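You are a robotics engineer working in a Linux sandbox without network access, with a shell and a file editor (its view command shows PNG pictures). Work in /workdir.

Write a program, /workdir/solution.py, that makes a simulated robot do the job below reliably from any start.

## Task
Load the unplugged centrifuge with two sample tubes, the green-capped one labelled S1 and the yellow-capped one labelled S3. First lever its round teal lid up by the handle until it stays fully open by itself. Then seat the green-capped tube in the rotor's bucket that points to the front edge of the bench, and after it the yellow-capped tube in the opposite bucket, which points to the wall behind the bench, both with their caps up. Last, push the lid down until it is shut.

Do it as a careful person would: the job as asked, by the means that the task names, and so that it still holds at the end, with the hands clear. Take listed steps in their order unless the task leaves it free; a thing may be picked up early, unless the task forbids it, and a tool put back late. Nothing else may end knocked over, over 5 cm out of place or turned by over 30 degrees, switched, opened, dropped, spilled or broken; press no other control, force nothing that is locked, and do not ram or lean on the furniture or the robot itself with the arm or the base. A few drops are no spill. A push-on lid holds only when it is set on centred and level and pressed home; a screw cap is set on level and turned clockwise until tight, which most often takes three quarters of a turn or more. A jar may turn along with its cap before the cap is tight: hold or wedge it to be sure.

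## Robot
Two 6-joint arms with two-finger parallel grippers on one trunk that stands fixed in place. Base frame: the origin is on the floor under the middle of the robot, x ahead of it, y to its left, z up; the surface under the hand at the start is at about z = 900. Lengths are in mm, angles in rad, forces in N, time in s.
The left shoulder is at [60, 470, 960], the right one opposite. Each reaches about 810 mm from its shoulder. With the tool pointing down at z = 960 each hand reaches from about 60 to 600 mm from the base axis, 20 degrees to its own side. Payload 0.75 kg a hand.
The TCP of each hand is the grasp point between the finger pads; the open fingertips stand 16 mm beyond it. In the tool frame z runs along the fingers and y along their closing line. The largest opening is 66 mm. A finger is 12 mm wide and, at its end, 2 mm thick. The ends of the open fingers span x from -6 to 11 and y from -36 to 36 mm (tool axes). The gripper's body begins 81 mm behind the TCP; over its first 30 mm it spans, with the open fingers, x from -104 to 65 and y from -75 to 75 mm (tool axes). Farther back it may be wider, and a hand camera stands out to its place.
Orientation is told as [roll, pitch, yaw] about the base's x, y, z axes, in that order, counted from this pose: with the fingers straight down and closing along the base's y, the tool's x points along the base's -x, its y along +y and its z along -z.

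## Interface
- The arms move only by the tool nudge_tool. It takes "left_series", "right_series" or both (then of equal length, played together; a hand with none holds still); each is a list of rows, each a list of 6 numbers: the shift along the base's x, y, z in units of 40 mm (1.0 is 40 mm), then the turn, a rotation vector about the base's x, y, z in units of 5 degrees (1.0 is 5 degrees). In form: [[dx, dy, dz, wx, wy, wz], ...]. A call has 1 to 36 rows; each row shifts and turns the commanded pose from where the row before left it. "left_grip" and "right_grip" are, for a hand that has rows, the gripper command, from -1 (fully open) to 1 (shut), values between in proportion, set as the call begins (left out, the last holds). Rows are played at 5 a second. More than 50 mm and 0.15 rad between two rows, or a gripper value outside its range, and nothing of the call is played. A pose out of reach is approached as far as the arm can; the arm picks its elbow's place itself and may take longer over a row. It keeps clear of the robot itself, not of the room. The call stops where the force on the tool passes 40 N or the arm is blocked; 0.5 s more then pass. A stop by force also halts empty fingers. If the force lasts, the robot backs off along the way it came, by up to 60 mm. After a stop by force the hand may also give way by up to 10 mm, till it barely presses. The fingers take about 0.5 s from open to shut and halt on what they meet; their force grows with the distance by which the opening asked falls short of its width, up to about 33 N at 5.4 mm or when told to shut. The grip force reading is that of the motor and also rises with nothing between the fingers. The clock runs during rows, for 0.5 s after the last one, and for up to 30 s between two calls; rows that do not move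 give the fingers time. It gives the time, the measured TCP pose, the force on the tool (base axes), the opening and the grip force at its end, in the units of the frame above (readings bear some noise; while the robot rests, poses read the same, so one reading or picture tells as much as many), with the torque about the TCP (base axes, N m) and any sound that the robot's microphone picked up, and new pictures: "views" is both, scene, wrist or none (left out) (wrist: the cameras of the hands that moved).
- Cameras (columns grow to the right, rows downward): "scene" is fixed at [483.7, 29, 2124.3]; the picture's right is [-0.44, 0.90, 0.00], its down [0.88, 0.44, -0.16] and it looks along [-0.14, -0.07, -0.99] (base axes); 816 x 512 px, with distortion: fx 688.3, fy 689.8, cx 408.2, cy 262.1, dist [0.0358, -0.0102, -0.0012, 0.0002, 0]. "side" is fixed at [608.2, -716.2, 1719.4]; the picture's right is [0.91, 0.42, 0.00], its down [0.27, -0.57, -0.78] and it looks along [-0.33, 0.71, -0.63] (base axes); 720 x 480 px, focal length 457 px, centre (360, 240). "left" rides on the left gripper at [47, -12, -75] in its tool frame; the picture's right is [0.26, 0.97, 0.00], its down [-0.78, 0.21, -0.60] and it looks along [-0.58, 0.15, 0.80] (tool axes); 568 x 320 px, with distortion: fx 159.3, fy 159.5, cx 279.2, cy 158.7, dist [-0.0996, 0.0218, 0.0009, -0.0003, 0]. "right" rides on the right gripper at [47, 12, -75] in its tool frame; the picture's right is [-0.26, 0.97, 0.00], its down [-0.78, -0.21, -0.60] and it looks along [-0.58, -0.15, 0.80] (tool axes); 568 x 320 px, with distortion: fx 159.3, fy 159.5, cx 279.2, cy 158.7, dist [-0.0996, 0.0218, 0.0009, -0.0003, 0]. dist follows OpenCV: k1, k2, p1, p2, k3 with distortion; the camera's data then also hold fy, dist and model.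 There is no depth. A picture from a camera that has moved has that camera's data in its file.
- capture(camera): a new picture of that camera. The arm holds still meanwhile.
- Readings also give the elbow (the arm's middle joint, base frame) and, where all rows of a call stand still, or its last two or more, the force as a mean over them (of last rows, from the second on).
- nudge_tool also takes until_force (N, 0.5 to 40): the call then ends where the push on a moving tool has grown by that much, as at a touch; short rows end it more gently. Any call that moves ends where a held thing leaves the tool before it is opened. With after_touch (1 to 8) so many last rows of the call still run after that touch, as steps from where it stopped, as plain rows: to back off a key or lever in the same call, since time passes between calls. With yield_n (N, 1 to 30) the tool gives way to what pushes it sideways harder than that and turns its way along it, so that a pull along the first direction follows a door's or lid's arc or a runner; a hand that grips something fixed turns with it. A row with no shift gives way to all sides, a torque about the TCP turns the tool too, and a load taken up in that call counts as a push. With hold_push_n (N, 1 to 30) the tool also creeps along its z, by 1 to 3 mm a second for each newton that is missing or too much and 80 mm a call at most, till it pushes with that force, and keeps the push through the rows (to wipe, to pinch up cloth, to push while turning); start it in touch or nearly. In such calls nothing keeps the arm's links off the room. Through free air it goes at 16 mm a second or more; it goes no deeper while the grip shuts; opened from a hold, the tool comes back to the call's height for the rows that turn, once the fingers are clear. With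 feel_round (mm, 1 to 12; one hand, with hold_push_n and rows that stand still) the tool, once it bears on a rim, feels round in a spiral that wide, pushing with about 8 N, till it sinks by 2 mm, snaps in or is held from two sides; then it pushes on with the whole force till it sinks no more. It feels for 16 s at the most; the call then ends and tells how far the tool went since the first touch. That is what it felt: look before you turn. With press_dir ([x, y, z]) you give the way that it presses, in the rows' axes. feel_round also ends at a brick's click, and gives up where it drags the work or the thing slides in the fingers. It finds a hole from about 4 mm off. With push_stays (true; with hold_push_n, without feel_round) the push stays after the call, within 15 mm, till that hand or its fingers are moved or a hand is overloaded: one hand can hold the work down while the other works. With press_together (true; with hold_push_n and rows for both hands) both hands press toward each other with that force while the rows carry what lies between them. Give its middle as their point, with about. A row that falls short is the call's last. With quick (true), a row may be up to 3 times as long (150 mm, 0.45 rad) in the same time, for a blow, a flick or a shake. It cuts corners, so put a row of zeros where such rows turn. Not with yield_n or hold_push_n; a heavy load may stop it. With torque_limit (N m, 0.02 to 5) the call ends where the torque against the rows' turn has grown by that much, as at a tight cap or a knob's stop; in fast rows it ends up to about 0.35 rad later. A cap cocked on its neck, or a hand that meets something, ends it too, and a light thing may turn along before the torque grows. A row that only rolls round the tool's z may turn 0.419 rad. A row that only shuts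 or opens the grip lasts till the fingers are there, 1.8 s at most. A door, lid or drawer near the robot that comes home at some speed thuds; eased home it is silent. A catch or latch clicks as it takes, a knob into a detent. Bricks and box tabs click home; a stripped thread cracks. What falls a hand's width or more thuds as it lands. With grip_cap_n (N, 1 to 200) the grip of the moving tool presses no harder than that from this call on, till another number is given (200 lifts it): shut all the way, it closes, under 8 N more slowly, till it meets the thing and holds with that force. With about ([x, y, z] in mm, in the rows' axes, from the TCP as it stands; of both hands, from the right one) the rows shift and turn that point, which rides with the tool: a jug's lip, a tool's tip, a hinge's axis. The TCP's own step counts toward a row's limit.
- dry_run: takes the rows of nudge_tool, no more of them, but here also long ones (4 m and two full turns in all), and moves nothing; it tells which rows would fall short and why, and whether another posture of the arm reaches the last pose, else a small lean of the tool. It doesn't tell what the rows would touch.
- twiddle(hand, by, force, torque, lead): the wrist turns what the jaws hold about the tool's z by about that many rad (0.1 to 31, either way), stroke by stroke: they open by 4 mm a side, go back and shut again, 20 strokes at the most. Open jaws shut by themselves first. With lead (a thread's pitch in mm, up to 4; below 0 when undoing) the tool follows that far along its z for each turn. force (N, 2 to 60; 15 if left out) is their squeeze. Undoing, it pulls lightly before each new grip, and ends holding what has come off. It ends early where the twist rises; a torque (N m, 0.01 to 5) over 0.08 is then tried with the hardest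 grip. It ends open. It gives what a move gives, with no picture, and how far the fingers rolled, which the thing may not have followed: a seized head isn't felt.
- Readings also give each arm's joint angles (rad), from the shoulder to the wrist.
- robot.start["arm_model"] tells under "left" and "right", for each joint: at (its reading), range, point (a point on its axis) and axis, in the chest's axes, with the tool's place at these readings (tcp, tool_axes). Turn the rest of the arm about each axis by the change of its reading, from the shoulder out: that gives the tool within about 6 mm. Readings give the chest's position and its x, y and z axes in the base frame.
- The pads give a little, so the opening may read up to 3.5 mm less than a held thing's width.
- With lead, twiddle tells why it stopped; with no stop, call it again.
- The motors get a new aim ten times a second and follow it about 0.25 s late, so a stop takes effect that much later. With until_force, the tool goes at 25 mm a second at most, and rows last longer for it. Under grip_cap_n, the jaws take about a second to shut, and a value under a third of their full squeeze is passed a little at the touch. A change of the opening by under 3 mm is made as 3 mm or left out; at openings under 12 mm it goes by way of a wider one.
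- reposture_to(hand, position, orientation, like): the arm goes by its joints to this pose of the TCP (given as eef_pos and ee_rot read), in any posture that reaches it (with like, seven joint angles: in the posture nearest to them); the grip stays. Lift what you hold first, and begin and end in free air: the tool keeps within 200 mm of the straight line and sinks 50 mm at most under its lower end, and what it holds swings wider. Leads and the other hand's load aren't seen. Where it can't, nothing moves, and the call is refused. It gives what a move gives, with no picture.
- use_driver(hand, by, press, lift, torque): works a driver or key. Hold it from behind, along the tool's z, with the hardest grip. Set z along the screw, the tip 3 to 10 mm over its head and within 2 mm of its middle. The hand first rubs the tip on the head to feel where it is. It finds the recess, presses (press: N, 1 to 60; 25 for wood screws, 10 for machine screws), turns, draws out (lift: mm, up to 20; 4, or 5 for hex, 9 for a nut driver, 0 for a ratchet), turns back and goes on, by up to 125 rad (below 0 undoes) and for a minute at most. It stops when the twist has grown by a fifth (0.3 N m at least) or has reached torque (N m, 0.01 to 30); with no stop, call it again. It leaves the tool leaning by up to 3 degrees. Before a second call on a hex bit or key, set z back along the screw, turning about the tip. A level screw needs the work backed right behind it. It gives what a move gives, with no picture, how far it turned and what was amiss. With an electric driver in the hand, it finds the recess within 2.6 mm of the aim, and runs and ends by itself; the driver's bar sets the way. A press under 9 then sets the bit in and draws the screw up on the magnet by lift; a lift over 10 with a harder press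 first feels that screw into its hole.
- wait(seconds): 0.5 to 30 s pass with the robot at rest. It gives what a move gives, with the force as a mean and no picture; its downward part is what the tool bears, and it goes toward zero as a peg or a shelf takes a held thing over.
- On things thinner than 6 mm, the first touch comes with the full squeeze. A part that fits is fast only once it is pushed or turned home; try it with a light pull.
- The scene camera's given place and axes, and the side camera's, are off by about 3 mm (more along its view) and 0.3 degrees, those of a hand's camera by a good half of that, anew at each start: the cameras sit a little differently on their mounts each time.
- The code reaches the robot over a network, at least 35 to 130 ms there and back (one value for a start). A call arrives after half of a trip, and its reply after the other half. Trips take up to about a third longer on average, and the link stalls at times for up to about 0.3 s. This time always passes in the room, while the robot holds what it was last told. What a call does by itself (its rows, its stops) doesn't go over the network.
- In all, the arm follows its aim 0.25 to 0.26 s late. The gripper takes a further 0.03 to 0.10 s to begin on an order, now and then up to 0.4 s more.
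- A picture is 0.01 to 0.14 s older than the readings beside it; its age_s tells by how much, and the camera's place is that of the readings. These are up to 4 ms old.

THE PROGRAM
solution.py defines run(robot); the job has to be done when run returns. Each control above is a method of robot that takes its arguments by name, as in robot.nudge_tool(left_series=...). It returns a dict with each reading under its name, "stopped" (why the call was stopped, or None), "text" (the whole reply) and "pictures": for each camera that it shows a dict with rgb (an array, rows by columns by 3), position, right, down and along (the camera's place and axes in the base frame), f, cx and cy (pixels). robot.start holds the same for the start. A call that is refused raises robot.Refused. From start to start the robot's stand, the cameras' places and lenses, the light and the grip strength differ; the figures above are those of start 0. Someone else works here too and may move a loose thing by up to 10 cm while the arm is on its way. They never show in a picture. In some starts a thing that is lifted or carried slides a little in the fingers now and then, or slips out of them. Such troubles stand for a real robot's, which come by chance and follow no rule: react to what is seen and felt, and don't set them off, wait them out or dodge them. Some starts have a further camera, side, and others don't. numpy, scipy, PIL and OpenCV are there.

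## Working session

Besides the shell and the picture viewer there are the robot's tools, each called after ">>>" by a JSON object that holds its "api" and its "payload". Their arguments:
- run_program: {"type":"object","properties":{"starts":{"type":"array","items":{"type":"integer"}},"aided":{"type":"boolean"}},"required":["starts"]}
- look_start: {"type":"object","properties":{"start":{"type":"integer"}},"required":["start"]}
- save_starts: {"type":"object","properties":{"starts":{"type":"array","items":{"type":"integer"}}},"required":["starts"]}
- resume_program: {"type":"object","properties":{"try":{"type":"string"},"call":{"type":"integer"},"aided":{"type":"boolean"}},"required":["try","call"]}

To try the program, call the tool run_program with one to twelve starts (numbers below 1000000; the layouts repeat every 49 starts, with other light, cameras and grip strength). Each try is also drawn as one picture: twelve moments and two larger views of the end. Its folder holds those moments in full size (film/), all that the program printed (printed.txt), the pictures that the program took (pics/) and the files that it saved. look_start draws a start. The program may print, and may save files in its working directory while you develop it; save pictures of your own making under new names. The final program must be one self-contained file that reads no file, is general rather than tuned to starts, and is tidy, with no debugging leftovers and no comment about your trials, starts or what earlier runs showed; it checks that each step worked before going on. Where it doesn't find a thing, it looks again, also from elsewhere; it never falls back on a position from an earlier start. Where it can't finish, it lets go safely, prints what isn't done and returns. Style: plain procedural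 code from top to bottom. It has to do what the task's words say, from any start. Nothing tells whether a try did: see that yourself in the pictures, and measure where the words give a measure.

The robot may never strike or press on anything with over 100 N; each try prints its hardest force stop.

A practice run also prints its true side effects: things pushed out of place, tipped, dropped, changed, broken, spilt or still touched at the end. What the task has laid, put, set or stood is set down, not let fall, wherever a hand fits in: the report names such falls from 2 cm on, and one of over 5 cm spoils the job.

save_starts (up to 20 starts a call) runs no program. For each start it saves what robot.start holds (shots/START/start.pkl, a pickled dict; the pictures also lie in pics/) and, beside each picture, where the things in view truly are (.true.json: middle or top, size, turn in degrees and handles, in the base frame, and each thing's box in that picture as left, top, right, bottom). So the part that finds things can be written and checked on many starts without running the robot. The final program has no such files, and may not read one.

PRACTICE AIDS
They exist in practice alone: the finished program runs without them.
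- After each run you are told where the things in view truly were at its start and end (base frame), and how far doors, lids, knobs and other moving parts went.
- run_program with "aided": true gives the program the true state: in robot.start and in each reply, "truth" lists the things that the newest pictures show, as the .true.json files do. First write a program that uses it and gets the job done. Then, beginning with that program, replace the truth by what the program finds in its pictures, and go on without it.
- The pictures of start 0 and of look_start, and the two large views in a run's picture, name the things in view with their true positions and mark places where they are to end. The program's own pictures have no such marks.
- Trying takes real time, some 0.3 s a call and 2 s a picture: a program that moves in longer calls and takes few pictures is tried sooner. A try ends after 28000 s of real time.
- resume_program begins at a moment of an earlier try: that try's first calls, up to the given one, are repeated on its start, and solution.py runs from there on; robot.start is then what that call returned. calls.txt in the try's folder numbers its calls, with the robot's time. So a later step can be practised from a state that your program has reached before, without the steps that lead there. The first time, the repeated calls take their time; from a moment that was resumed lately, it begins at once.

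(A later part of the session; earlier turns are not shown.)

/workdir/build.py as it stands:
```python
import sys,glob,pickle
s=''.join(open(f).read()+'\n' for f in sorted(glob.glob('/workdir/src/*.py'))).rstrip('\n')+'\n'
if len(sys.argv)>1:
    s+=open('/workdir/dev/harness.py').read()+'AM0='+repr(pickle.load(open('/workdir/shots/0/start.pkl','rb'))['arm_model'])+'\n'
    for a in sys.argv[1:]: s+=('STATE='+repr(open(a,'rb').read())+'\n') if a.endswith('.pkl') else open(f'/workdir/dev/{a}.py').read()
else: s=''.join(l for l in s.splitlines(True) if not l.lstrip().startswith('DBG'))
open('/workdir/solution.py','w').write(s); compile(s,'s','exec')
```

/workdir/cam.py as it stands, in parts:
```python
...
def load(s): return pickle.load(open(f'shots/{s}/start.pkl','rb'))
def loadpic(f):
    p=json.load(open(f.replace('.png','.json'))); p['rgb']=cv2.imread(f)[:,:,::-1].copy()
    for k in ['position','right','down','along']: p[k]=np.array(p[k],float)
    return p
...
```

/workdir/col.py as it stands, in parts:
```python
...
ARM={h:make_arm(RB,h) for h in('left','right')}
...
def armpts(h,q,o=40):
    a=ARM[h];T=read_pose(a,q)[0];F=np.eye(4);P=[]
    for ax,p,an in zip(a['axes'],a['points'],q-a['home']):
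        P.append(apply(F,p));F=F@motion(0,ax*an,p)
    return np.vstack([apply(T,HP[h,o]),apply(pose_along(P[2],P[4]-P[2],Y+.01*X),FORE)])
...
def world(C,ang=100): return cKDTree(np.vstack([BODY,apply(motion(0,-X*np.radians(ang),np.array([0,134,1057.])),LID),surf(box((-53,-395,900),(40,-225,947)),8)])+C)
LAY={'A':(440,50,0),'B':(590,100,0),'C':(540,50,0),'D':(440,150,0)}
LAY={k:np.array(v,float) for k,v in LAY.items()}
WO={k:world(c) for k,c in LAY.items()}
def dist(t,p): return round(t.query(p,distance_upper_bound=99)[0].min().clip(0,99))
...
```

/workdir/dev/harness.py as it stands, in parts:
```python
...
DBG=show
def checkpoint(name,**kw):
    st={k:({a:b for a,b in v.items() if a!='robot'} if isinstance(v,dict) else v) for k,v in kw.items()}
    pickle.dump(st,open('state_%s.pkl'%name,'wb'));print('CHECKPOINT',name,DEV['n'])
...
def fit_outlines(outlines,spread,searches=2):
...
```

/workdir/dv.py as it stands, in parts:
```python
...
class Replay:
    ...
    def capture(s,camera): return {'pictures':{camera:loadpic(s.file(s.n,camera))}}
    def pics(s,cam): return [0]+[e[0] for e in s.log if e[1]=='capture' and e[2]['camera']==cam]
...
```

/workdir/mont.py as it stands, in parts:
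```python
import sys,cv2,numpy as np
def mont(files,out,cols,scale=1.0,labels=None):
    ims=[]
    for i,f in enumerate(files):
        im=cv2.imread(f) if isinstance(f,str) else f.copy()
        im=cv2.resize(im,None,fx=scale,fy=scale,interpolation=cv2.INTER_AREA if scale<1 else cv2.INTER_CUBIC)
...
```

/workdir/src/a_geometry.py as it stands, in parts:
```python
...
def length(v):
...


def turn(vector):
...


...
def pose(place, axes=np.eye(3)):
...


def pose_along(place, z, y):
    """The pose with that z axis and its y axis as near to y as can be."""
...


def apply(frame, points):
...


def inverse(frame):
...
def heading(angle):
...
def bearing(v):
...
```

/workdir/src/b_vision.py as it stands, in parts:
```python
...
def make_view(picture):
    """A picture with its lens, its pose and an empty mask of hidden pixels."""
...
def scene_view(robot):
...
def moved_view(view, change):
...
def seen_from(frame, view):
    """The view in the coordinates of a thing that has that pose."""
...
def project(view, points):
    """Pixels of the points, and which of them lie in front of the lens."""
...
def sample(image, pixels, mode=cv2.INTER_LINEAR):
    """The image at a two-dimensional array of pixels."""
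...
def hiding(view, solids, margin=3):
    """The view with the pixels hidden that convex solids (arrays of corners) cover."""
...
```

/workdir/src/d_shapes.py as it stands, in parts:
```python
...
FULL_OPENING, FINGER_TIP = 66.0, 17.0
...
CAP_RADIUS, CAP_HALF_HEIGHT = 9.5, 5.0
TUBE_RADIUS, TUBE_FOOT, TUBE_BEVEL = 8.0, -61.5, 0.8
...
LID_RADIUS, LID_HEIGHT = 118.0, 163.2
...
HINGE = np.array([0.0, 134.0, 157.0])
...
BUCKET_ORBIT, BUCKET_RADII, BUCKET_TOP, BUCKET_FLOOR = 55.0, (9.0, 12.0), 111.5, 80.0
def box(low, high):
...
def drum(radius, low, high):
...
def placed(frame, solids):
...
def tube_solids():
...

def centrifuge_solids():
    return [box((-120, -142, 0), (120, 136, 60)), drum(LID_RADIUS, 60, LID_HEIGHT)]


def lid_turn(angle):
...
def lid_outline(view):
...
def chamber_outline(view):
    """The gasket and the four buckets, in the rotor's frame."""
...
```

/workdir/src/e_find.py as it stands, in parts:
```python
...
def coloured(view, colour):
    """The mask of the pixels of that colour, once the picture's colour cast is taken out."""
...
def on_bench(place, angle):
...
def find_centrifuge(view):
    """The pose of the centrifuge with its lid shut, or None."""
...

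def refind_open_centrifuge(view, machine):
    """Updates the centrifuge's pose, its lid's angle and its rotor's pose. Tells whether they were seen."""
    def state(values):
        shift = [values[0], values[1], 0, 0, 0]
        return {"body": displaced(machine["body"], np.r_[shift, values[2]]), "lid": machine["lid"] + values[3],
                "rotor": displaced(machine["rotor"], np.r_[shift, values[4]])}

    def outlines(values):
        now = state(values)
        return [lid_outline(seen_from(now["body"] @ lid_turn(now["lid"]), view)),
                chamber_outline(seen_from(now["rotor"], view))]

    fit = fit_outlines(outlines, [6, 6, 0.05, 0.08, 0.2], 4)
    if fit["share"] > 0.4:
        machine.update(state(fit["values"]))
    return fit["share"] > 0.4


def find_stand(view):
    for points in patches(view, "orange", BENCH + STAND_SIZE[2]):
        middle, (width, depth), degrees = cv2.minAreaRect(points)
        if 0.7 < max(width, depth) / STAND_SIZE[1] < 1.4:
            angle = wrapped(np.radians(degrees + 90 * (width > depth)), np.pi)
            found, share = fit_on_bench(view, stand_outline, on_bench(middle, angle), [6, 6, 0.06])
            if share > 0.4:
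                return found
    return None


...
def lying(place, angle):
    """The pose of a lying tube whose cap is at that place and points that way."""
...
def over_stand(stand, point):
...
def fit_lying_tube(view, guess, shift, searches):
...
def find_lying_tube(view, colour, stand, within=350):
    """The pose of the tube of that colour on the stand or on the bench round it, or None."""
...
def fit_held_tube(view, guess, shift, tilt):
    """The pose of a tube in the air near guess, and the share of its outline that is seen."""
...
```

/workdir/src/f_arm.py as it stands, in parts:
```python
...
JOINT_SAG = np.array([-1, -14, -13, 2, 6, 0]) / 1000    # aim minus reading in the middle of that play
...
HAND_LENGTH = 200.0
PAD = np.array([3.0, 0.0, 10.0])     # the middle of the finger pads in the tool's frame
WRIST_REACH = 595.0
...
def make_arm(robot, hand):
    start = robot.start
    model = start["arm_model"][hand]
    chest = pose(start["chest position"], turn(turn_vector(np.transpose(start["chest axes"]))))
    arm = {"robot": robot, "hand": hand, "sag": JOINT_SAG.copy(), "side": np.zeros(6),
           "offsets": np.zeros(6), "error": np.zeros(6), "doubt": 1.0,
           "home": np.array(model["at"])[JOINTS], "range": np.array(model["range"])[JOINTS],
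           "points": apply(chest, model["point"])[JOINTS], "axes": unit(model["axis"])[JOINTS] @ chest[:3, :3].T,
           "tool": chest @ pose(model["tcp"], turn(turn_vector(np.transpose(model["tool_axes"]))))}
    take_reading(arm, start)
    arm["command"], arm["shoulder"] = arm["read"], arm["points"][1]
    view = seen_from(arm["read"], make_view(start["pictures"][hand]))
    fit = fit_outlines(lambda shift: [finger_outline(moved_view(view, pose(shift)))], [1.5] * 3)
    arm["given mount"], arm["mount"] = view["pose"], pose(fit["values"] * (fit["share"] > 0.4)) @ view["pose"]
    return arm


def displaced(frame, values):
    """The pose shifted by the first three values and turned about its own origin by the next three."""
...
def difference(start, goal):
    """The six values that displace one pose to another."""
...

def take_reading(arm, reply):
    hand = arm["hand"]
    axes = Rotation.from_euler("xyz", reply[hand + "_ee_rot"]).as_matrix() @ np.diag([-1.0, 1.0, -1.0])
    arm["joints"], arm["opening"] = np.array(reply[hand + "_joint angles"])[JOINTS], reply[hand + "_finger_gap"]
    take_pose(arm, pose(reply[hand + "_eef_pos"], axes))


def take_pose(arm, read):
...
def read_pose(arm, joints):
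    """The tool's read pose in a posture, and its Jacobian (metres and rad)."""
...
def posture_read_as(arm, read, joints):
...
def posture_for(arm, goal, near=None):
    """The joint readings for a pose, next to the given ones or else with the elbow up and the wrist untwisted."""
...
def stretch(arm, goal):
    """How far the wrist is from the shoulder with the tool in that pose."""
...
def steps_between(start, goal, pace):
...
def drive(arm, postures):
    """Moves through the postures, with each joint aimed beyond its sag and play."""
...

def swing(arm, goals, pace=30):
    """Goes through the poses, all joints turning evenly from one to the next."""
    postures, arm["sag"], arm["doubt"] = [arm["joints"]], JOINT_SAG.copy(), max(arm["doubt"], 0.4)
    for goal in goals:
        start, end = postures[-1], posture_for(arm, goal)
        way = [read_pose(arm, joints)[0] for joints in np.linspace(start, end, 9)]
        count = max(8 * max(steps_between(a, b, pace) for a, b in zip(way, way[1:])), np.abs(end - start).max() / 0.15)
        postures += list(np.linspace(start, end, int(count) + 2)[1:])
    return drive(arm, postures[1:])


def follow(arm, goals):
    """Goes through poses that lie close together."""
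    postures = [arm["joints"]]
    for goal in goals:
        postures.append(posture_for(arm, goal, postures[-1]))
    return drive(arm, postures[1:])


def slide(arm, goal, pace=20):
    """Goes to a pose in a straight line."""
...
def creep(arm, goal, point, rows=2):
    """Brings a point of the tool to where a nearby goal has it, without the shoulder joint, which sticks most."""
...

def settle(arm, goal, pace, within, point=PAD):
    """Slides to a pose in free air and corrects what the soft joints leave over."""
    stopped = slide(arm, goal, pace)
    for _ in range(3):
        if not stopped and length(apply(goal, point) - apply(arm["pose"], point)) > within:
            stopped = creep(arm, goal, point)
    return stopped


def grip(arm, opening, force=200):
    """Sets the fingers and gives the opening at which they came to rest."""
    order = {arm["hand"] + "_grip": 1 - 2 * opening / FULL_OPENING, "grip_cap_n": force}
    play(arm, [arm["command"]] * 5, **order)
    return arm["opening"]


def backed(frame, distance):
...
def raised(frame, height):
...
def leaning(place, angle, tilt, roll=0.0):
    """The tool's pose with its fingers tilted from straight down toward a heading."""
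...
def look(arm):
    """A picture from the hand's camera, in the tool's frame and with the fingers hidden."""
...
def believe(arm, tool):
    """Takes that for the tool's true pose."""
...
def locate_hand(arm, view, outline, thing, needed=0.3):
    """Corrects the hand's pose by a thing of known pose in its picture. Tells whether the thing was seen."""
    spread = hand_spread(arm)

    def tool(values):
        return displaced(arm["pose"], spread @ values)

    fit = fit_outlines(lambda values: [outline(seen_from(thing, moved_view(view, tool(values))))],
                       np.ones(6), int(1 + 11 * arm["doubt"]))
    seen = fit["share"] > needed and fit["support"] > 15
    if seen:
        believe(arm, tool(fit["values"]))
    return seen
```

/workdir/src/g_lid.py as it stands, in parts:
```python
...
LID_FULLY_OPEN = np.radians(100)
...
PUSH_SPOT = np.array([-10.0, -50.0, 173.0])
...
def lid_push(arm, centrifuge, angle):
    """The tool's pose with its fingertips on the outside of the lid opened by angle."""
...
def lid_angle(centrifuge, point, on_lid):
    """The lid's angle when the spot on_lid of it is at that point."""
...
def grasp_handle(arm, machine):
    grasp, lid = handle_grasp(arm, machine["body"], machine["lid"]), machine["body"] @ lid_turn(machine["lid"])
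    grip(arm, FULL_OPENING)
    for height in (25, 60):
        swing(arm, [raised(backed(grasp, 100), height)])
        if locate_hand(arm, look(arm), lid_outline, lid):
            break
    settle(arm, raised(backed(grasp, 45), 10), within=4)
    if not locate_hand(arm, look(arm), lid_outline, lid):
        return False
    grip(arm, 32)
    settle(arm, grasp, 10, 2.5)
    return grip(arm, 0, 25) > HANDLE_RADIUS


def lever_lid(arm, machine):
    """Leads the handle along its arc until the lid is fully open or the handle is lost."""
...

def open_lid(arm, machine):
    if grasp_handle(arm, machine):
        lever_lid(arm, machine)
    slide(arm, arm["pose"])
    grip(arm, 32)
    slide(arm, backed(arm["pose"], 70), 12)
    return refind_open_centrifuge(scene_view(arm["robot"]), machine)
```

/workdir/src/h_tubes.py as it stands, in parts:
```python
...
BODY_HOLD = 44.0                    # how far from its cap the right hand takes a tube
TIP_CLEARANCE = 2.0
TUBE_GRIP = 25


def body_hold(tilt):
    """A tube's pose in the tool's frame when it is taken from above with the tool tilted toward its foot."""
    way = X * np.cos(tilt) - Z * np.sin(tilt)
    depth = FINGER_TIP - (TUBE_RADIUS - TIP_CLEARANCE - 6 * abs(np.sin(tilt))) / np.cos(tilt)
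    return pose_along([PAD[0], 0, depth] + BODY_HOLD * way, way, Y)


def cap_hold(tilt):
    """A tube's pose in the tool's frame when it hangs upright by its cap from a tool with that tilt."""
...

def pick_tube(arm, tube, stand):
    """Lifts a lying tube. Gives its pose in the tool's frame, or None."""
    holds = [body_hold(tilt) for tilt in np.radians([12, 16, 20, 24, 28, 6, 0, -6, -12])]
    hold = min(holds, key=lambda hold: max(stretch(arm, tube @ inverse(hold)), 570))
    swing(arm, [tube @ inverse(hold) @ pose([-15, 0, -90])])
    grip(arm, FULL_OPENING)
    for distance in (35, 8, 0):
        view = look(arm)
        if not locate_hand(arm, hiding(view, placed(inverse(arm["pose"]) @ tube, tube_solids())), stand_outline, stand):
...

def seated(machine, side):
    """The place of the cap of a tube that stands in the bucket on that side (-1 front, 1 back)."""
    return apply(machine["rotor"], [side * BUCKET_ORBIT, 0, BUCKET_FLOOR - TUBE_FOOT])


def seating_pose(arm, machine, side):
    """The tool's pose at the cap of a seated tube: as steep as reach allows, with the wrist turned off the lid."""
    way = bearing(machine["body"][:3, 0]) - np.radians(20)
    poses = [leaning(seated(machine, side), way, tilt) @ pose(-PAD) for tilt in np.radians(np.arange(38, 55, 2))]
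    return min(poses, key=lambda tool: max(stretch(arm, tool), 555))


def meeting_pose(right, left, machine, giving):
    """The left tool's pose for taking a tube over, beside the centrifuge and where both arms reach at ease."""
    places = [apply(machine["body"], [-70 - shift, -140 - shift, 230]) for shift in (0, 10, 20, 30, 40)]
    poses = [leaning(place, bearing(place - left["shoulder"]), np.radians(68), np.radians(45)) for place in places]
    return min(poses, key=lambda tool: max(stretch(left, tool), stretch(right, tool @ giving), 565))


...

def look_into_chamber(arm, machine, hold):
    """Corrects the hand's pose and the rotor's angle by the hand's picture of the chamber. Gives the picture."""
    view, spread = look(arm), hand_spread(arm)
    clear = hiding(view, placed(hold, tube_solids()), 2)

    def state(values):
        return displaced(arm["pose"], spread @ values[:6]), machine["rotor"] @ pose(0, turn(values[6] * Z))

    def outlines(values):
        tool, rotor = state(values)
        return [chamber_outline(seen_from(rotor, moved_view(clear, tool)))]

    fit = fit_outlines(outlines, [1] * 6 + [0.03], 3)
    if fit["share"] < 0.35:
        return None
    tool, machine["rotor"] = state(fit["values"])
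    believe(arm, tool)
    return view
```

```bash
cd /workdir && cat > x14.py <<'E'
from dv import *
L=pickle.load(open('runs/016_start2/state_handed.pkl','rb'))['L']
log=pickle.load(open('runs/017_start2/log.pkl','rb'));pics=sorted(glob.glob('runs/017_start2/pics/*_left.json'))
caps=[e[0] for e in log if e[1]=='capture'];pics=dict(zip(caps,pics[-len(caps):]))
cmd=L['command'];pa=pq=np.zeros(6)
np.set_printoptions(formatter={'float':lambda x:'%5.1f'%x})
for n,name,kw,rep in log:
    if 'left_series' in kw:
        for r in kw['left_series']: cmd=displaced(cmd,np.array(r)*np.repeat([40,np.radians(5)],3))
        take_reading(L,rep)
        if n+1 in pics: take_pose(L,make_view(loadpic(pics[n+1][:-4]+'png'))['pose']@inverse(L['given mount']))
        a=posture_read_as(L,cmd,L['joints']);q=L['joints']
        if n>6: print(n,'da',(a-pa)[:5]*1e3,'dq',(q-pq)[:5]*1e3,'a-q',(a-q)[:5]*1e3)
        pa,pq=a,q
E
python x14.py
```

```text
7 da [  2.7   0.0  21.9  -0.4  -7.1] dq [  2.6  -0.0  11.9  -3.4  -9.6] a-q [  5.8 -27.7  23.1 -24.1 -19.1]
8 da [  1.6   0.0   9.9  -2.0   4.7] dq [  2.4  -2.0  17.4  -5.2  -4.7] a-q [  5.0 -25.7  15.6 -20.9  -9.8]
10 da [  0.8   0.0  15.9  -1.7 -14.1] dq [ -0.0  -3.5  21.5   0.1 -12.3] a-q [  5.9 -22.2   9.9 -22.8 -11.6]
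12 da [  0.5  -0.0  13.8  -3.7 -12.0] dq [  1.1  -0.9  12.8  -7.6 -11.3] a-q [  5.3 -21.3  11.0 -18.9 -12.3]
14 da [  0.4  -0.0  12.1   3.2  -8.6] dq [  1.3  -0.7   6.1  10.1  -8.8] a-q [  4.4 -20.6  16.9 -25.7 -12.1]
16 da [ -0.4  -0.0  26.6 -14.2 -14.1] dq [ -0.1  -2.6  30.1 -15.6 -10.8] a-q [  4.1 -18.1  13.4 -24.3 -15.4]
18 da [ -1.1  -0.0  22.6  -2.1 -17.8] dq [  0.2  -1.5  35.0  -2.1 -28.2] a-q [  2.8 -16.5   1.0 -24.4  -5.0]
20 da [ -0.9  -0.0  16.7  -2.8 -12.5] dq [  0.2  -1.9  11.3  -1.5  -7.2] a-q [  1.7 -14.6   6.5 -25.7 -10.3]
22 da [ -0.3  -0.0 -27.0  -0.2  17.7] dq [ -1.6   0.5 -16.3  -2.2  13.6] a-q [  3.0 -15.1  -4.3 -23.7  -6.2]
23 da [  0.7  -0.0 -33.9  11.9  23.0] dq [  0.8   2.3 -43.7   9.0  30.4] a-q [  3.0 -17.4   5.5 -20.8 -13.6]
24 da [  0.3  -0.0 -25.6   0.4  16.9] dq [ -0.8   0.4 -21.3   2.0   7.9] a-q [  4.2 -17.8   1.3 -22.4  -4.6]
25 da [ -1.2 116.3 -295.5  16.6 187.7] dq [  0.4 105.0 -327.8  14.4 208.5] a-q [  2.6  -6.6  33.5 -20.2 -25.3]
26 da [ -0.4 -114.7 283.2 -15.7 -179.0] dq [ -1.0 -93.1 302.0  -9.8 -190.3] a-q [  3.2 -28.1  14.7 -26.1 -14.0]
27 da [  0.3  -0.0 -31.6   2.0  25.8] dq [  0.4  -1.0 -20.7  -0.5  22.4] a-q [  3.1 -27.0   3.9 -23.6 -10.5]
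29 da [ -1.1  -0.0  29.3  -1.9 -18.8] dq [ -0.2  -4.8  12.2  -0.8 -11.3] a-q [  2.1 -22.2  20.9 -24.7 -18.0]
31 da [ -1.2  -0.0  28.6  -1.5 -16.4] dq [  0.0  -1.6  34.9  -0.2 -18.7] a-q [  1.0 -20.6  14.6 -25.9 -15.8]
33 da [ -0.7  -0.0   6.9  -1.7  -8.2] dq [ -1.1  -2.3   6.5   0.3  -6.3] a-q [  1.4 -18.3  15.0 -27.9 -17.7]
35 da [ -0.5  -0.0  23.1  -2.1 -17.1] dq [ -2.0  -1.0  32.8  -1.2 -24.1] a-q [  2.9 -17.2   5.3 -28.8 -10.7]
37 da [  0.8  -0.0  14.0  -0.6 -11.0] dq [  0.0  -1.5  13.6  -5.4 -11.4] a-q [  3.6 -15.7   5.6 -23.9 -10.3]
39 da [  0.4  -0.0  28.1   2.4 -19.0] dq [  1.3  -2.2  28.6  -1.3 -17.1] a-q [  2.7 -13.5   5.1 -20.2 -12.1]
41 da [  0.4  -0.0 -31.5   0.3  19.0] dq [  0.3   1.2 -18.5   3.5  11.2] a-q [  2.8 -14.7  -7.9 -23.4  -4.3]
42 da [ -0.0  -0.0 -37.0  -0.2  27.6] dq [ -0.0   0.4 -40.1  -3.0  31.5] a-q [  2.8 -15.2  -4.8 -20.6  -8.2]
43 da [  0.1  -0.0 -28.9   8.0  17.5] dq [ -0.5   2.2 -37.5   6.0  24.0] a-q [  3.4 -17.3   3.8 -18.6 -14.6]
44 da [ -1.9 105.9 -275.2  16.2 174.6] dq [  1.0  90.2 -291.9  10.3 181.5] a-q [  0.5  -1.6  20.5 -12.7 -21.6]
45 da [ -0.6 -110.4 274.8 -15.9 -175.1] dq [ -1.0 -80.4 273.2  -4.2 -175.3] a-q [  0.9 -31.7  22.0 -24.4 -21.4]
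46 da [  0.0  -0.0 -24.6  -2.5  21.6] dq [ -0.5  -3.3  -2.6  -2.8   9.3] a-q [  1.4 -28.3  -0.0 -24.1  -9.1]
47 da [ -0.1  -0.0  -5.9   2.7   2.2] dq [ -0.2  -0.8 -11.4   1.6   6.6] a-q [  1.5 -27.5   5.5 -23.1 -13.5]
49 da [ -0.9  -0.0  35.6  -1.3 -19.0] dq [ -0.5  -7.0  34.1  -2.1 -20.0] a-q [  1.1 -20.6   7.0 -22.2 -12.5]
51 da [ -0.7  -0.0  17.7  -0.9 -12.9] dq [ -0.7  -2.3  20.9   0.0 -14.9] a-q [  1.2 -18.3   3.8 -23.2 -10.6]
53 da [ -0.4  -0.0  11.1   0.8  -8.2] dq [ -0.4  -0.9   7.2  -0.2  -5.1] a-q [  1.2 -17.5   7.8 -22.2 -13.7]
55 da [ -0.2  -0.0  23.4  -0.5 -16.8] dq [ -0.5  -1.5  16.5   0.3 -15.4] a-q [  1.5 -15.9  14.7 -22.9 -15.1]
57 da [ -0.2  -0.0  31.3  -2.3 -18.9] dq [ -0.6  -0.4  25.6   0.2 -16.0] a-q [  2.0 -15.5  20.4 -25.5 -17.9]
59 da [ -0.0  -0.0  31.8  -3.9 -24.1] dq [ -0.1  -2.6  48.0  -1.9 -34.6] a-q [  2.1 -12.9   4.1 -27.4  -7.4]
61 da [  0.8  -0.0 -46.9  -1.7  33.0] dq [ -1.1  -1.0 -30.5  -5.1  28.3] a-q [  4.0 -11.9 -12.3 -24.0  -2.7]
62 da [  1.6  -0.0 -36.4  11.8  20.8] dq [  1.9   1.9 -43.7   3.3  28.0] a-q [  3.6 -13.7  -4.9 -15.6  -9.9]
63 da [  0.4  -0.0 -26.8   4.2  16.4] dq [  1.2   4.3 -40.0   3.5  24.9] a-q [  2.9 -18.0   8.2 -14.9 -18.4]
64 da [ -2.0  99.6 -262.6  15.1 167.9] dq [  0.2  85.3 -281.3  13.9 175.4] a-q [  0.7  -3.8  26.9 -13.6 -25.9]
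```

```bash
cd /workdir && python - <<'E'
s=open('src/d_shapes.py').read()
s=s.replace('''def centrifuge_solids():
    return [box((-120, -142, 0), (120, 136, 60)), drum(LID_RADIUS, 60, LID_HEIGHT)]
''','''def lid_solids():
    return [drum(LID_RADIUS + 3, HINGE[2], LID_HEIGHT)]
''')
open('src/d_shapes.py','w').write(s)

s=open('src/e_find.py').read()
a=s.index('def refind_open_centrifuge');b=s.index('def find_stand')
s=s[:a]+'''def refind_centrifuge(view, machine, shift=6):
    """Updates the centrifuge's pose, its lid's angle and its rotor's pose. Tells whether they were seen."""
    beside_lid = hiding(view, placed(machine["body"] @ lid_turn(machine["lid"]), lid_solids()))

    def state(values):
        slid = [values[0], values[1], 0, 0, 0]
        return {"body": displaced(machine["body"], np.r_[slid, values[2]]), "lid": machine["lid"] + values[3],
                "rotor": displaced(machine["rotor"], np.r_[slid, values[4]])}

    def outlines(values):
        now = state(values)
        return [lid_outline(seen_from(now["body"] @ lid_turn(now["lid"]), view)),
                chamber_outline(seen_from(now["rotor"], beside_lid))]

    fit = fit_outlines(outlines, [shift, shift, 0.05, 0.08, 0.2], 3 + shift // 6)
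    if fit["share"] > 0.42:
        machine.update(state(fit["values"]))
    return fit["share"] > 0.42


'''+s[b:]
open('src/e_find.py','w').write(s)

s=open('src/f_arm.py').read()
s=s.replace('''        take_reading(arm, reply)
        if reply["stopped"]:''','''        take_reading(arm, reply)
        arm["clicks"] += "click" in reply["text"]
        if reply["stopped"]:''').replace('"doubt": 1.0,','"doubt": 1.0, "clicks": 0,')
a=s.index('def swing');b=s.index('def follow')
s=s[:a]+'''def swing(arm, goal, pace=30):
    """Goes to a pose with all joints turning evenly. Tries once more, slowly, if it is stopped."""
    arm["sag"], arm["doubt"] = JOINT_SAG.copy(), max(arm["doubt"], 0.4)
    for slowness in (1, 3):
        start, end = arm["joints"], posture_for(arm, goal)
        way = [read_pose(arm, joints)[0] for joints in np.linspace(start, end, 9)]
        count = max(8 * max(steps_between(a, b, pace) for a, b in zip(way, way[1:])), np.abs(end - start).max() / 0.15)
        if not drive(arm, np.linspace(start, end, int(count * slowness) + 2)[1:]):
            return
    if length(difference(arm["pose"], goal)[:3]) > 30:
        raise RuntimeError(f"the {arm['hand']} arm was stopped on its way")


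'''+s[b:]
s=s.replace('fit["support"] > 15','fit["support"] > 22')
open('src/f_arm.py','w').write(s)

s=open('src/g_lid.py').read()
s=s.replace("swing(arm, [raised(backed(grasp, 100), height)])","swing(arm, raised(backed(grasp, 100), height))").replace("10), within=4)","10), 20, 4)").replace("refind_open_centrifuge","refind_centrifuge")
s=s.replace('''            break
    settle(arm, raised''','''            break
    else:
        return False
    settle(arm, raised''')
a=s.index('def open_lid')
s=s[:a]+'''def pass_over_lid(arm, goal):
    for tool in (arm["pose"], goal):
        way = bearing(apply(tool, -HAND_LENGTH * Z) - arm["shoulder"])
        swing(arm, leaning(arm["shoulder"] + 380 * heading(way) + 440 * Z, way, np.radians(65)))
    swing(arm, goal)


def open_lid(arm, machine):
    for _ in range(4):
        if grasp_handle(arm, machine):
            lever_lid(arm, machine)
        slide(arm, arm["pose"])
        grip(arm, 32)
        slide(arm, backed(arm["pose"], 70), 12)
        if machine["lid"] < np.radians(80):
            slide(arm, raised(backed(arm["pose"], 100), 40))
        if not survey_centrifuge(arm, machine):
            return False
        if machine["lid"] > LID_FULLY_OPEN - np.radians(2):
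            return True
    return False


def push_lid(arm, machine):
    """Pushes the lid down with the fingertips. Tells whether its catch clicked or it came to rest on the rim."""
    body, aim, clicks = machine["body"], machine["lid"] + 0.1, arm["clicks"]
    settle(arm, lid_push(arm, body, aim), 15, 4)
    arm["sag"] = JOINT_SAG.copy()
    for _ in range(14):
        step, before = np.clip(aim - 0.17, 0.05, 0.7), machine["lid"]
        angles = np.linspace(aim, aim - step, int(step / 0.025) + 3)[1:]
        stopped = follow(arm, [lid_push(arm, body, angle) for angle in angles])
        machine["lid"] = lid_angle(body, apply(arm["pose"], FINGER_TIP * Z), PUSH_SPOT)
        aim = machine["lid"] if stopped else angles[-1]
        DBG(arm, None, 'aim %.1f lid %.1f' % (np.degrees(aim), np.degrees(machine["lid"])))
        if before - machine["lid"] < step / 3 and machine["lid"] - aim > (0.05 if arm["clicks"] > clicks else 0.16):
            return machine["lid"] < (0.1 if arm["clicks"] > clicks else 0.04)
    return False


def shut_lid(arm, machine):
    grip(arm, 0)
    pass_over_lid(arm, backed(lid_push(arm, machine["body"], machine["lid"]), 90))
    for _ in range(3):
        locate_hand(arm, look(arm), lid_outline, machine["body"] @ lid_turn(machine["lid"]))
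        shut = push_lid(arm, machine)
        slide(arm, raised(backed(arm["pose"], 70), 50))
        if shut:
            return True
        survey_centrifuge(arm, machine)
    return False
'''
open('src/g_lid.py','w').write(s)

open('src/f_search.py','w').write('''
# ---------------------------------------------------------------- looking for things

def bench_views(arm, roam):
    """Pictures of the bench, one after the other: from the fixed cameras, then from the hand."""
    robot = arm["robot"]
    yield scene_view(robot)
    if "side" in robot.start["pictures"]:
        yield make_view(robot.capture(camera="side")["pictures"]["side"])
    for angle in np.radians([20, 45] if roam else []):
        way = -np.sign(arm["shoulder"][1]) * angle
        swing(arm, leaning(arm["shoulder"] + 350 * heading(way) + 240 * Z, way, np.radians(35)))
        grip(arm, FULL_OPENING)
        yield moved_view(look(arm), arm["pose"])
    yield scene_view(robot)


def survey_centrifuge(arm, machine):
    """Finds the centrifuge, shut or as open as it is supposed to be, and notes its state in machine."""
    for view in bench_views(arm, not machine):
        if machine and machine["lid"] > 0.1 and any(refind_centrifuge(view, machine, shift) for shift in (6, 50)):
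            return True
        body = find_centrifuge(view)
        if body is not None:
            machine.update(body=body, rotor=body, lid=0.0)
            return True
    return False


def survey_tube(arm, colour):
    """The poses of the lying tube of that colour and of the stand, or None for both."""
    stand = None
    for view in bench_views(arm, True):
        found = find_stand(view)
        stand = stand if found is None else found
        tube = None if stand is None else find_lying_tube(view, colour, stand)
        if tube is not None:
            return tube, stand
    return None, None
''')

s=open('src/h_tubes.py').read()
a=s.index('def pick_tube');b=s.index('def seated')
s=s[:a]+'''def hover_over(arm, tube, hold, stand):
    """Brings the hand above the place of a lying tube. Tells whether it has seen the stand where it should be."""
    target = tube if over_stand(stand, apply(tube, -BODY_HOLD * Z)) else lying(apply(stand, [-45, 0, 40]), np.pi)
    swing(arm, target @ inverse(hold) @ pose([-15, 0, -90]))
    arm["doubt"] = max(arm["doubt"], 0.7)
    seen = locate_hand(arm, look(arm), stand_outline, stand, 0.45)
    if seen and target is not tube:
        swing(arm, tube @ inverse(hold) @ pose([-15, 0, -90]))
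    return seen


def pick_tube(arm, tube, stand):
    """Lifts a lying tube. Gives its pose in the tool's frame, or None."""
    holds = [body_hold(tilt) for tilt in np.radians([12, 16, 20, 24, 28, 6, 0, -6, -12])]
    hold = min(holds, key=lambda hold: max(stretch(arm, tube @ inverse(hold)), 565))
    grip(arm, FULL_OPENING)
    if stretch(arm, tube @ inverse(hold)) > WRIST_REACH or not hover_over(arm, tube, hold, stand):
        return None
    for distance in (35, 8, 0):
        view = look(arm)
        locate_hand(arm, hiding(view, placed(inverse(arm["pose"]) @ tube, tube_solids())), stand_outline, stand, 0.45)
        tube, share = fit_lying_tube(moved_view(view, arm["pose"]), tube, 1.5 + 0.1 * distance, 2)
        grasp = backed(tube @ inverse(hold), distance)
        if share < 0.3:
            return None
        if distance == 8:
            grip(arm, 36)
        if distance > 0:
            settle(arm, grasp, 8, 1.5 + 0.1 * distance)
    home_in(arm, grasp, 0.9)
    grip(arm, 0, TUBE_GRIP)
    DBG(arm, grasp, 'gripped')
    hold = inverse(arm["pose"]) @ tube
    slide(arm, backed(raised(arm["pose"], 30), 50), 10)
    if not holding(arm):
        return None
    seen, share = fit_held_tube(look(arm), hold, 2, 0.06)
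    return seen if share > 0.3 else hold


def put_back(arm, tube, hold, stand):
    """Lays the tube down where it was taken from."""
    hover_over(arm, tube, hold, stand)
    settle(arm, raised(tube @ inverse(hold), 10), 8, 2)
    home_in(arm, raised(tube @ inverse(hold), 1.5), 1.5)
    grip(arm, 36)
    slide(arm, backed(arm["pose"], 70), 10)


'''+s[b:]
s=s.replace('''def body_hold(tilt)''','''def holding(arm):
    return TUBE_RADIUS < arm["opening"] < 2 * CAP_RADIUS + 3


def body_hold(tilt)''')
s=s.replace('''def seated(machine, side):
    """The place of the cap of a tube that stands in the bucket on that side (-1 front, 1 back)."""
    return apply(machine["rotor"], [side * BUCKET_ORBIT, 0, BUCKET_FLOOR - TUBE_FOOT])
''','''def upright(machine, side, height):
    """The pose of a tube with its foot so far above the mouth of the bucket on that side (-1 front, 1 back).
    It is turned so that the wrist which holds it stays off the open lid."""
    cap = apply(machine["rotor"], [side * BUCKET_ORBIT, 0, BUCKET_TOP + height - TUBE_FOOT])
    return pose_along(cap, Z, heading(bearing(machine["body"][:3, 1]) - np.radians(20)))
''')
a=s.index('def seating_pose');b=s.index('def meeting_pose')
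s=s[:a]+'''def seating_hold(arm, machine, side):
    """The hold on the cap with the steepest tool that reaches the bucket at ease."""
    holds = [cap_hold(tilt) for tilt in np.radians(np.arange(38, 55, 2))]
    return min(holds, key=lambda hold: max(stretch(arm, upright(machine, side, SEATED) @ inverse(hold)), 555))


def taking_pose(arm, machine, shift=0):
    place = apply(machine["body"], [-70 - shift, -140 - shift, 230])
    return leaning(place, bearing(place - arm["shoulder"]), np.radians(68), np.radians(45))


'''+s[b:]
a=s.index('def meeting_pose');b=s.index('def look_into_chamber')
s=s[:a]+'''def meet(right, left, machine, giving):
    """Brings the left hand beside the centrifuge, where the right one reaches the pose giving from it at ease."""
    poses = [taking_pose(left, machine, shift) for shift in (0, 10, 20, 30, 40)]
    swing(left, min(poses, key=lambda tool: max(stretch(left, tool), stretch(right, tool @ giving), 565)))


def hand_over(right, left, machine, given, wanted):
    """Brings the cap of the tube in the right hand between the left fingers. Gives its pose in these, or None."""
    giving = wanted @ inverse(given)
    grip(left, 50)
    meet(right, left, machine, giving)
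    swing(right, backed(left["pose"], -65) @ giving)
    for distance, doubt in ((25, 10), (0, 4), (0, 2), (0, 2), (0, 2)):
        hold, share = fit_held_tube(look(left), inverse(left["pose"]) @ right["pose"] @ given, doubt, 0.06)
        if share < 0.3 or not holding(right):
            slide(right, backed(left["pose"], -65) @ giving)
            return None
        believe(right, left["pose"] @ hold @ inverse(given))
        goal, miss = backed(left["pose"], -distance) @ giving, length(hold[:3, 3] - PAD)
        DBG(right, goal, 'miss %.1f' % miss)
        if miss < 1.5:
            break
        elif miss < 6:
            creep(right, goal, given[:3, 3])
        else:
            settle(right, goal, 8, 1 + 0.1 * distance, given[:3, 3])
    grip(left, 0, TUBE_GRIP)
    DBG(left, None, 'gripped')
    if not holding(left):
        grip(left, 50)
        slide(right, backed(left["pose"], -65) @ giving)
        return None
    grip(right, 40)
    slide(right, right["pose"] @ pose([-45, 0, -45]), 10)
    seen, share = fit_held_tube(look(left), hold, 2, 0.06)
    return seen if share > 0.3 else hold


def hand_back(right, left, machine, given, hold):
    """Takes the tube from the left hand into the right one again."""
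    giving = hold @ inverse(given)
    grip(right, 40)
    meet(right, left, machine, giving)
    swing(right, left["pose"] @ giving @ pose([-45, 0, -45]))
    settle(right, left["pose"] @ giving, 8, 1.5)
    grip(right, 0, TUBE_GRIP)
    grip(left if holding(right) else right, 50)
    slide(right, backed(left["pose"], -65) @ giving)


'''+s[b:]
s=s.replace("TUBE_GRIP = 25\n","TUBE_GRIP = 25\nSEATED = BUCKET_FLOOR - BUCKET_TOP\n")
s+='''

def lower_tube(arm, machine, side, hold):
    """Steers the tube's foot into the bucket and down to its floor. Gives whether it got there, and the hold."""
    pushes = 0
    for _ in range(30):
        view = look_into_chamber(arm, machine, hold)
        if view is None or not holding(arm):
            break
        seen, share = fit_held_tube(view, hold, 2, 0.06)
        if share > 0.4 and length(apply(seen, TUBE_FOOT * Z) - apply(hold, TUBE_FOOT * Z)) > 2.5:
            hold = seen
        foot = apply(hold, TUBE_FOOT * Z)
        offset = apply(arm["pose"], foot) - apply(upright(machine, side, 0), TUBE_FOOT * Z)
        aside, height = length(offset[:2]), offset[2]
        DBG(arm, None, 'foot %s seen %s %.2f' % (offset, apply(seen, TUBE_FOOT * Z) - foot, share))
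        if height < SEATED + 6 and aside < 5:
            return True, hold
        if height > 25 or (height > 8 and aside > 4):
            settle(arm, upright(machine, side, 15) @ inverse(hold), 8, 2, foot)
            continue
        if height < -2 and aside < 5:
            aim = max(height - 12, SEATED + 3)
        elif height < 7 and aside < 1 and pushes < 2:
            aim, pushes = -7, pushes + 1
        else:
            aim, pushes = 4, 0
        if aim > 0 and height < 1.5:
            creep(arm, raised(arm["pose"], 7 - height), foot)
        else:
            creep(arm, upright(machine, side, aim) @ inverse(hold), foot, 3)
    return False, hold


def seat_tube(arm, machine, side, hold):
    """Stands the tube in the bucket on that side and lifts the hand off. Gives the hold that it had last."""
    swing(arm, upright(machine, side, 62) @ pose(0, turn(0.2 * Y)) @ inverse(hold))
    down, hold = lower_tube(arm, machine, side, hold)
    if down:
        grip(arm, 32)
    foot = apply(hold, TUBE_FOOT * Z)
    for goal in [raised(arm["pose"], height) for height in (12, 24, 36)]:
        creep(arm, goal, foot)
    slide(arm, upright(machine, side, 62) @ pose(0, turn(0.2 * Y)) @ inverse(hold), 10)
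    return hold


def tube_seated(view, machine, colour, side):
    """Whether the picture shows the cap of that colour where it is when its tube stands in the bucket."""
    tube = upright(machine, side, SEATED)
    pixels = project(view, apply(tube, drum(0.6 * CAP_RADIUS, -2, 2)))[0][None]
    return sample(coloured(view, colour).astype(np.uint8), pixels, cv2.INTER_NEAREST).mean() > 0.3


def load_tube(right, left, machine, colour, side):
    for _ in range(5):
        tube, stand = survey_tube(right, colour)
        if tube is None:
            return False
        given = pick_tube(right, tube, stand)
        hold = None if given is None else hand_over(right, left, machine, given, seating_hold(left, machine, side))
        if hold is not None:
            swing(right, right["tool"])
            hold = seat_tube(left, machine, side, hold)
        if holding(left):
            hand_back(right, left, machine, given, hold)
        if holding(right):
            put_back(right, tube, given, stand)
        swing(right, right["tool"])
        swing(left, backed(taking_pose(left, machine), 150))
        if holding(left) or not survey_centrifuge(left, machine):
            return False
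        if tube_seated(scene_view(left["robot"]), machine, colour, side):
            return True
    return False
'''
open('src/h_tubes.py','w').write(s)

s=open('src/f_arm.py').read()
a=s.index('def settle');b=s.index('def grip')
s=s[:a]+'''def home_in(arm, goal, within, point=PAD):
    for _ in range(3):
        if length(apply(goal, point) - apply(arm["pose"], point)) < within or creep(arm, goal, point):
            break


def settle(arm, goal, pace, within, point=PAD):
    """Slides to a pose in free air and corrects what the soft joints leave over."""
    if not slide(arm, goal, pace):
        home_in(arm, goal, within, point)


'''+s[b:]
open('src/f_arm.py','w').write(s)

open('src/i_run.py','w').write('''
# ---------------------------------------------------------------- the job

def do_job(left, right, undone):
    """Takes the steps in their order and strikes each from the list once it has been checked."""
    machine = {}
    if not survey_centrifuge(left, machine) or not open_lid(left, machine):
        return
    undone.pop(0)
    pass_over_lid(left, backed(taking_pose(left, machine), 150))
    for colour, side in (("green", -1), ("yellow", 1)):
        DBG and checkpoint(colour, L=left, R=right, M=machine)
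        if not load_tube(right, left, machine, colour, side):
            return
        undone.pop(0)
    DBG and checkpoint('shut', L=left, R=right, M=machine)
    if shut_lid(left, machine):
        undone.pop(0)
        swing(left, raised(left["tool"], 50))


def run(robot):
    left, right = make_arm(robot, "left"), make_arm(robot, "right")
    undone = ["open the lid", "seat the green-capped tube", "seat the yellow-capped tube", "shut the lid"]
    try:
        do_job(left, right, undone)
    except (RuntimeError, robot.Refused) as trouble:
        print("Stopped:", trouble)
    print("Not done: " + ", ".join(undone) if undone else "Done: both tubes are seated and the lid is shut.")
''')
E
cat > x11.py <<'E'
from col import *
L,R=ARM['left'],ARM['right']
def path(h,goals,W,o=40,other=None):
    qs=[posture_for(ARM[h],g) if np.ndim(g)==2 else g for g in goals]
    return [min(dist(W,armpts(h,q,o)) for q in np.linspace(a,b,16)) for a,b in zip(qs,qs[1:])]
for k,C in LAY.items():
    c=on_bench(C,0);M={'body':c,'rotor':c};Wt=backed(taking_pose(L,M),150)
    for side in(-1,1):
        h=seating_hold(L,M,side);A=upright(M,side,62)@pose(0,turn(-0.2*Y))@inverse(h);T=taking_pose(L,M)
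        qs=np.linspace(posture_for(L,T),posture_for(L,A),12)
        print(k,side,round(np.degrees(np.arccos(-A[2,2]))),round(stretch(L,A)),round(stretch(L,upright(M,side,15)@inverse(h))),path('left',[T,A,Wt,T],WO[k]),min(apply(read_pose(L,q)[0]@h,TUBE_FOOT*Z)[2] for q in qs).round())
    P=backed(lid_push(L,c,LID_FULLY_OPEN),90)
    via=[leaning(L['shoulder']+380*heading(w)+440*Z,w,np.radians(65)) for w in[bearing(apply(t,-200*Z)-L['shoulder']) for t in(Wt,P)]]
    print('  ',path('left',[Wt]+via+[P],WO[k],16),path('left',[raised(backed(lid_push(L,c,0),70),50),raised(L['tool'],50)],world(C,0),16),posture_for(L,Wt))
E
sed -i 's/turn(0.2 \* Y)/turn(-0.2 * Y)/' src/h_tubes.py; python x11.py; echo "" > dev/full.py; python build.py full
```

```text
A -1 49 513 521 [47, 53, 47] 1056.0
A 1 49 561 573 [37, 37, 47] 1064.0
   [71, 85, 51] [89] [ 1.1 -0.1  1.7 -0.   0.4 -0.8]
B -1 49 552 566 [48, 53, 48] 1068.0
B 1 65 573 587 [43, 43, 48] 1069.0
   [99, 99, 48] [85] [ 0.8  0.   1.6 -0.   0.4 -0.8]
C -1 49 556 568 [47, 53, 47] 1064.0
C 1 65 569 581 [43, 43, 47] 1065.0
   [96, 99, 49] [88] [ 0.9  0.   1.5 -0.   0.4 -0.8]
D -1 49 448 454 [47, 53, 47] 1060.0
D 1 49 501 513 [47, 52, 47] 1067.0
   [89, 67, 49] [86] [ 1.  -0.4  2.  -0.   0.4 -0.8]
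```

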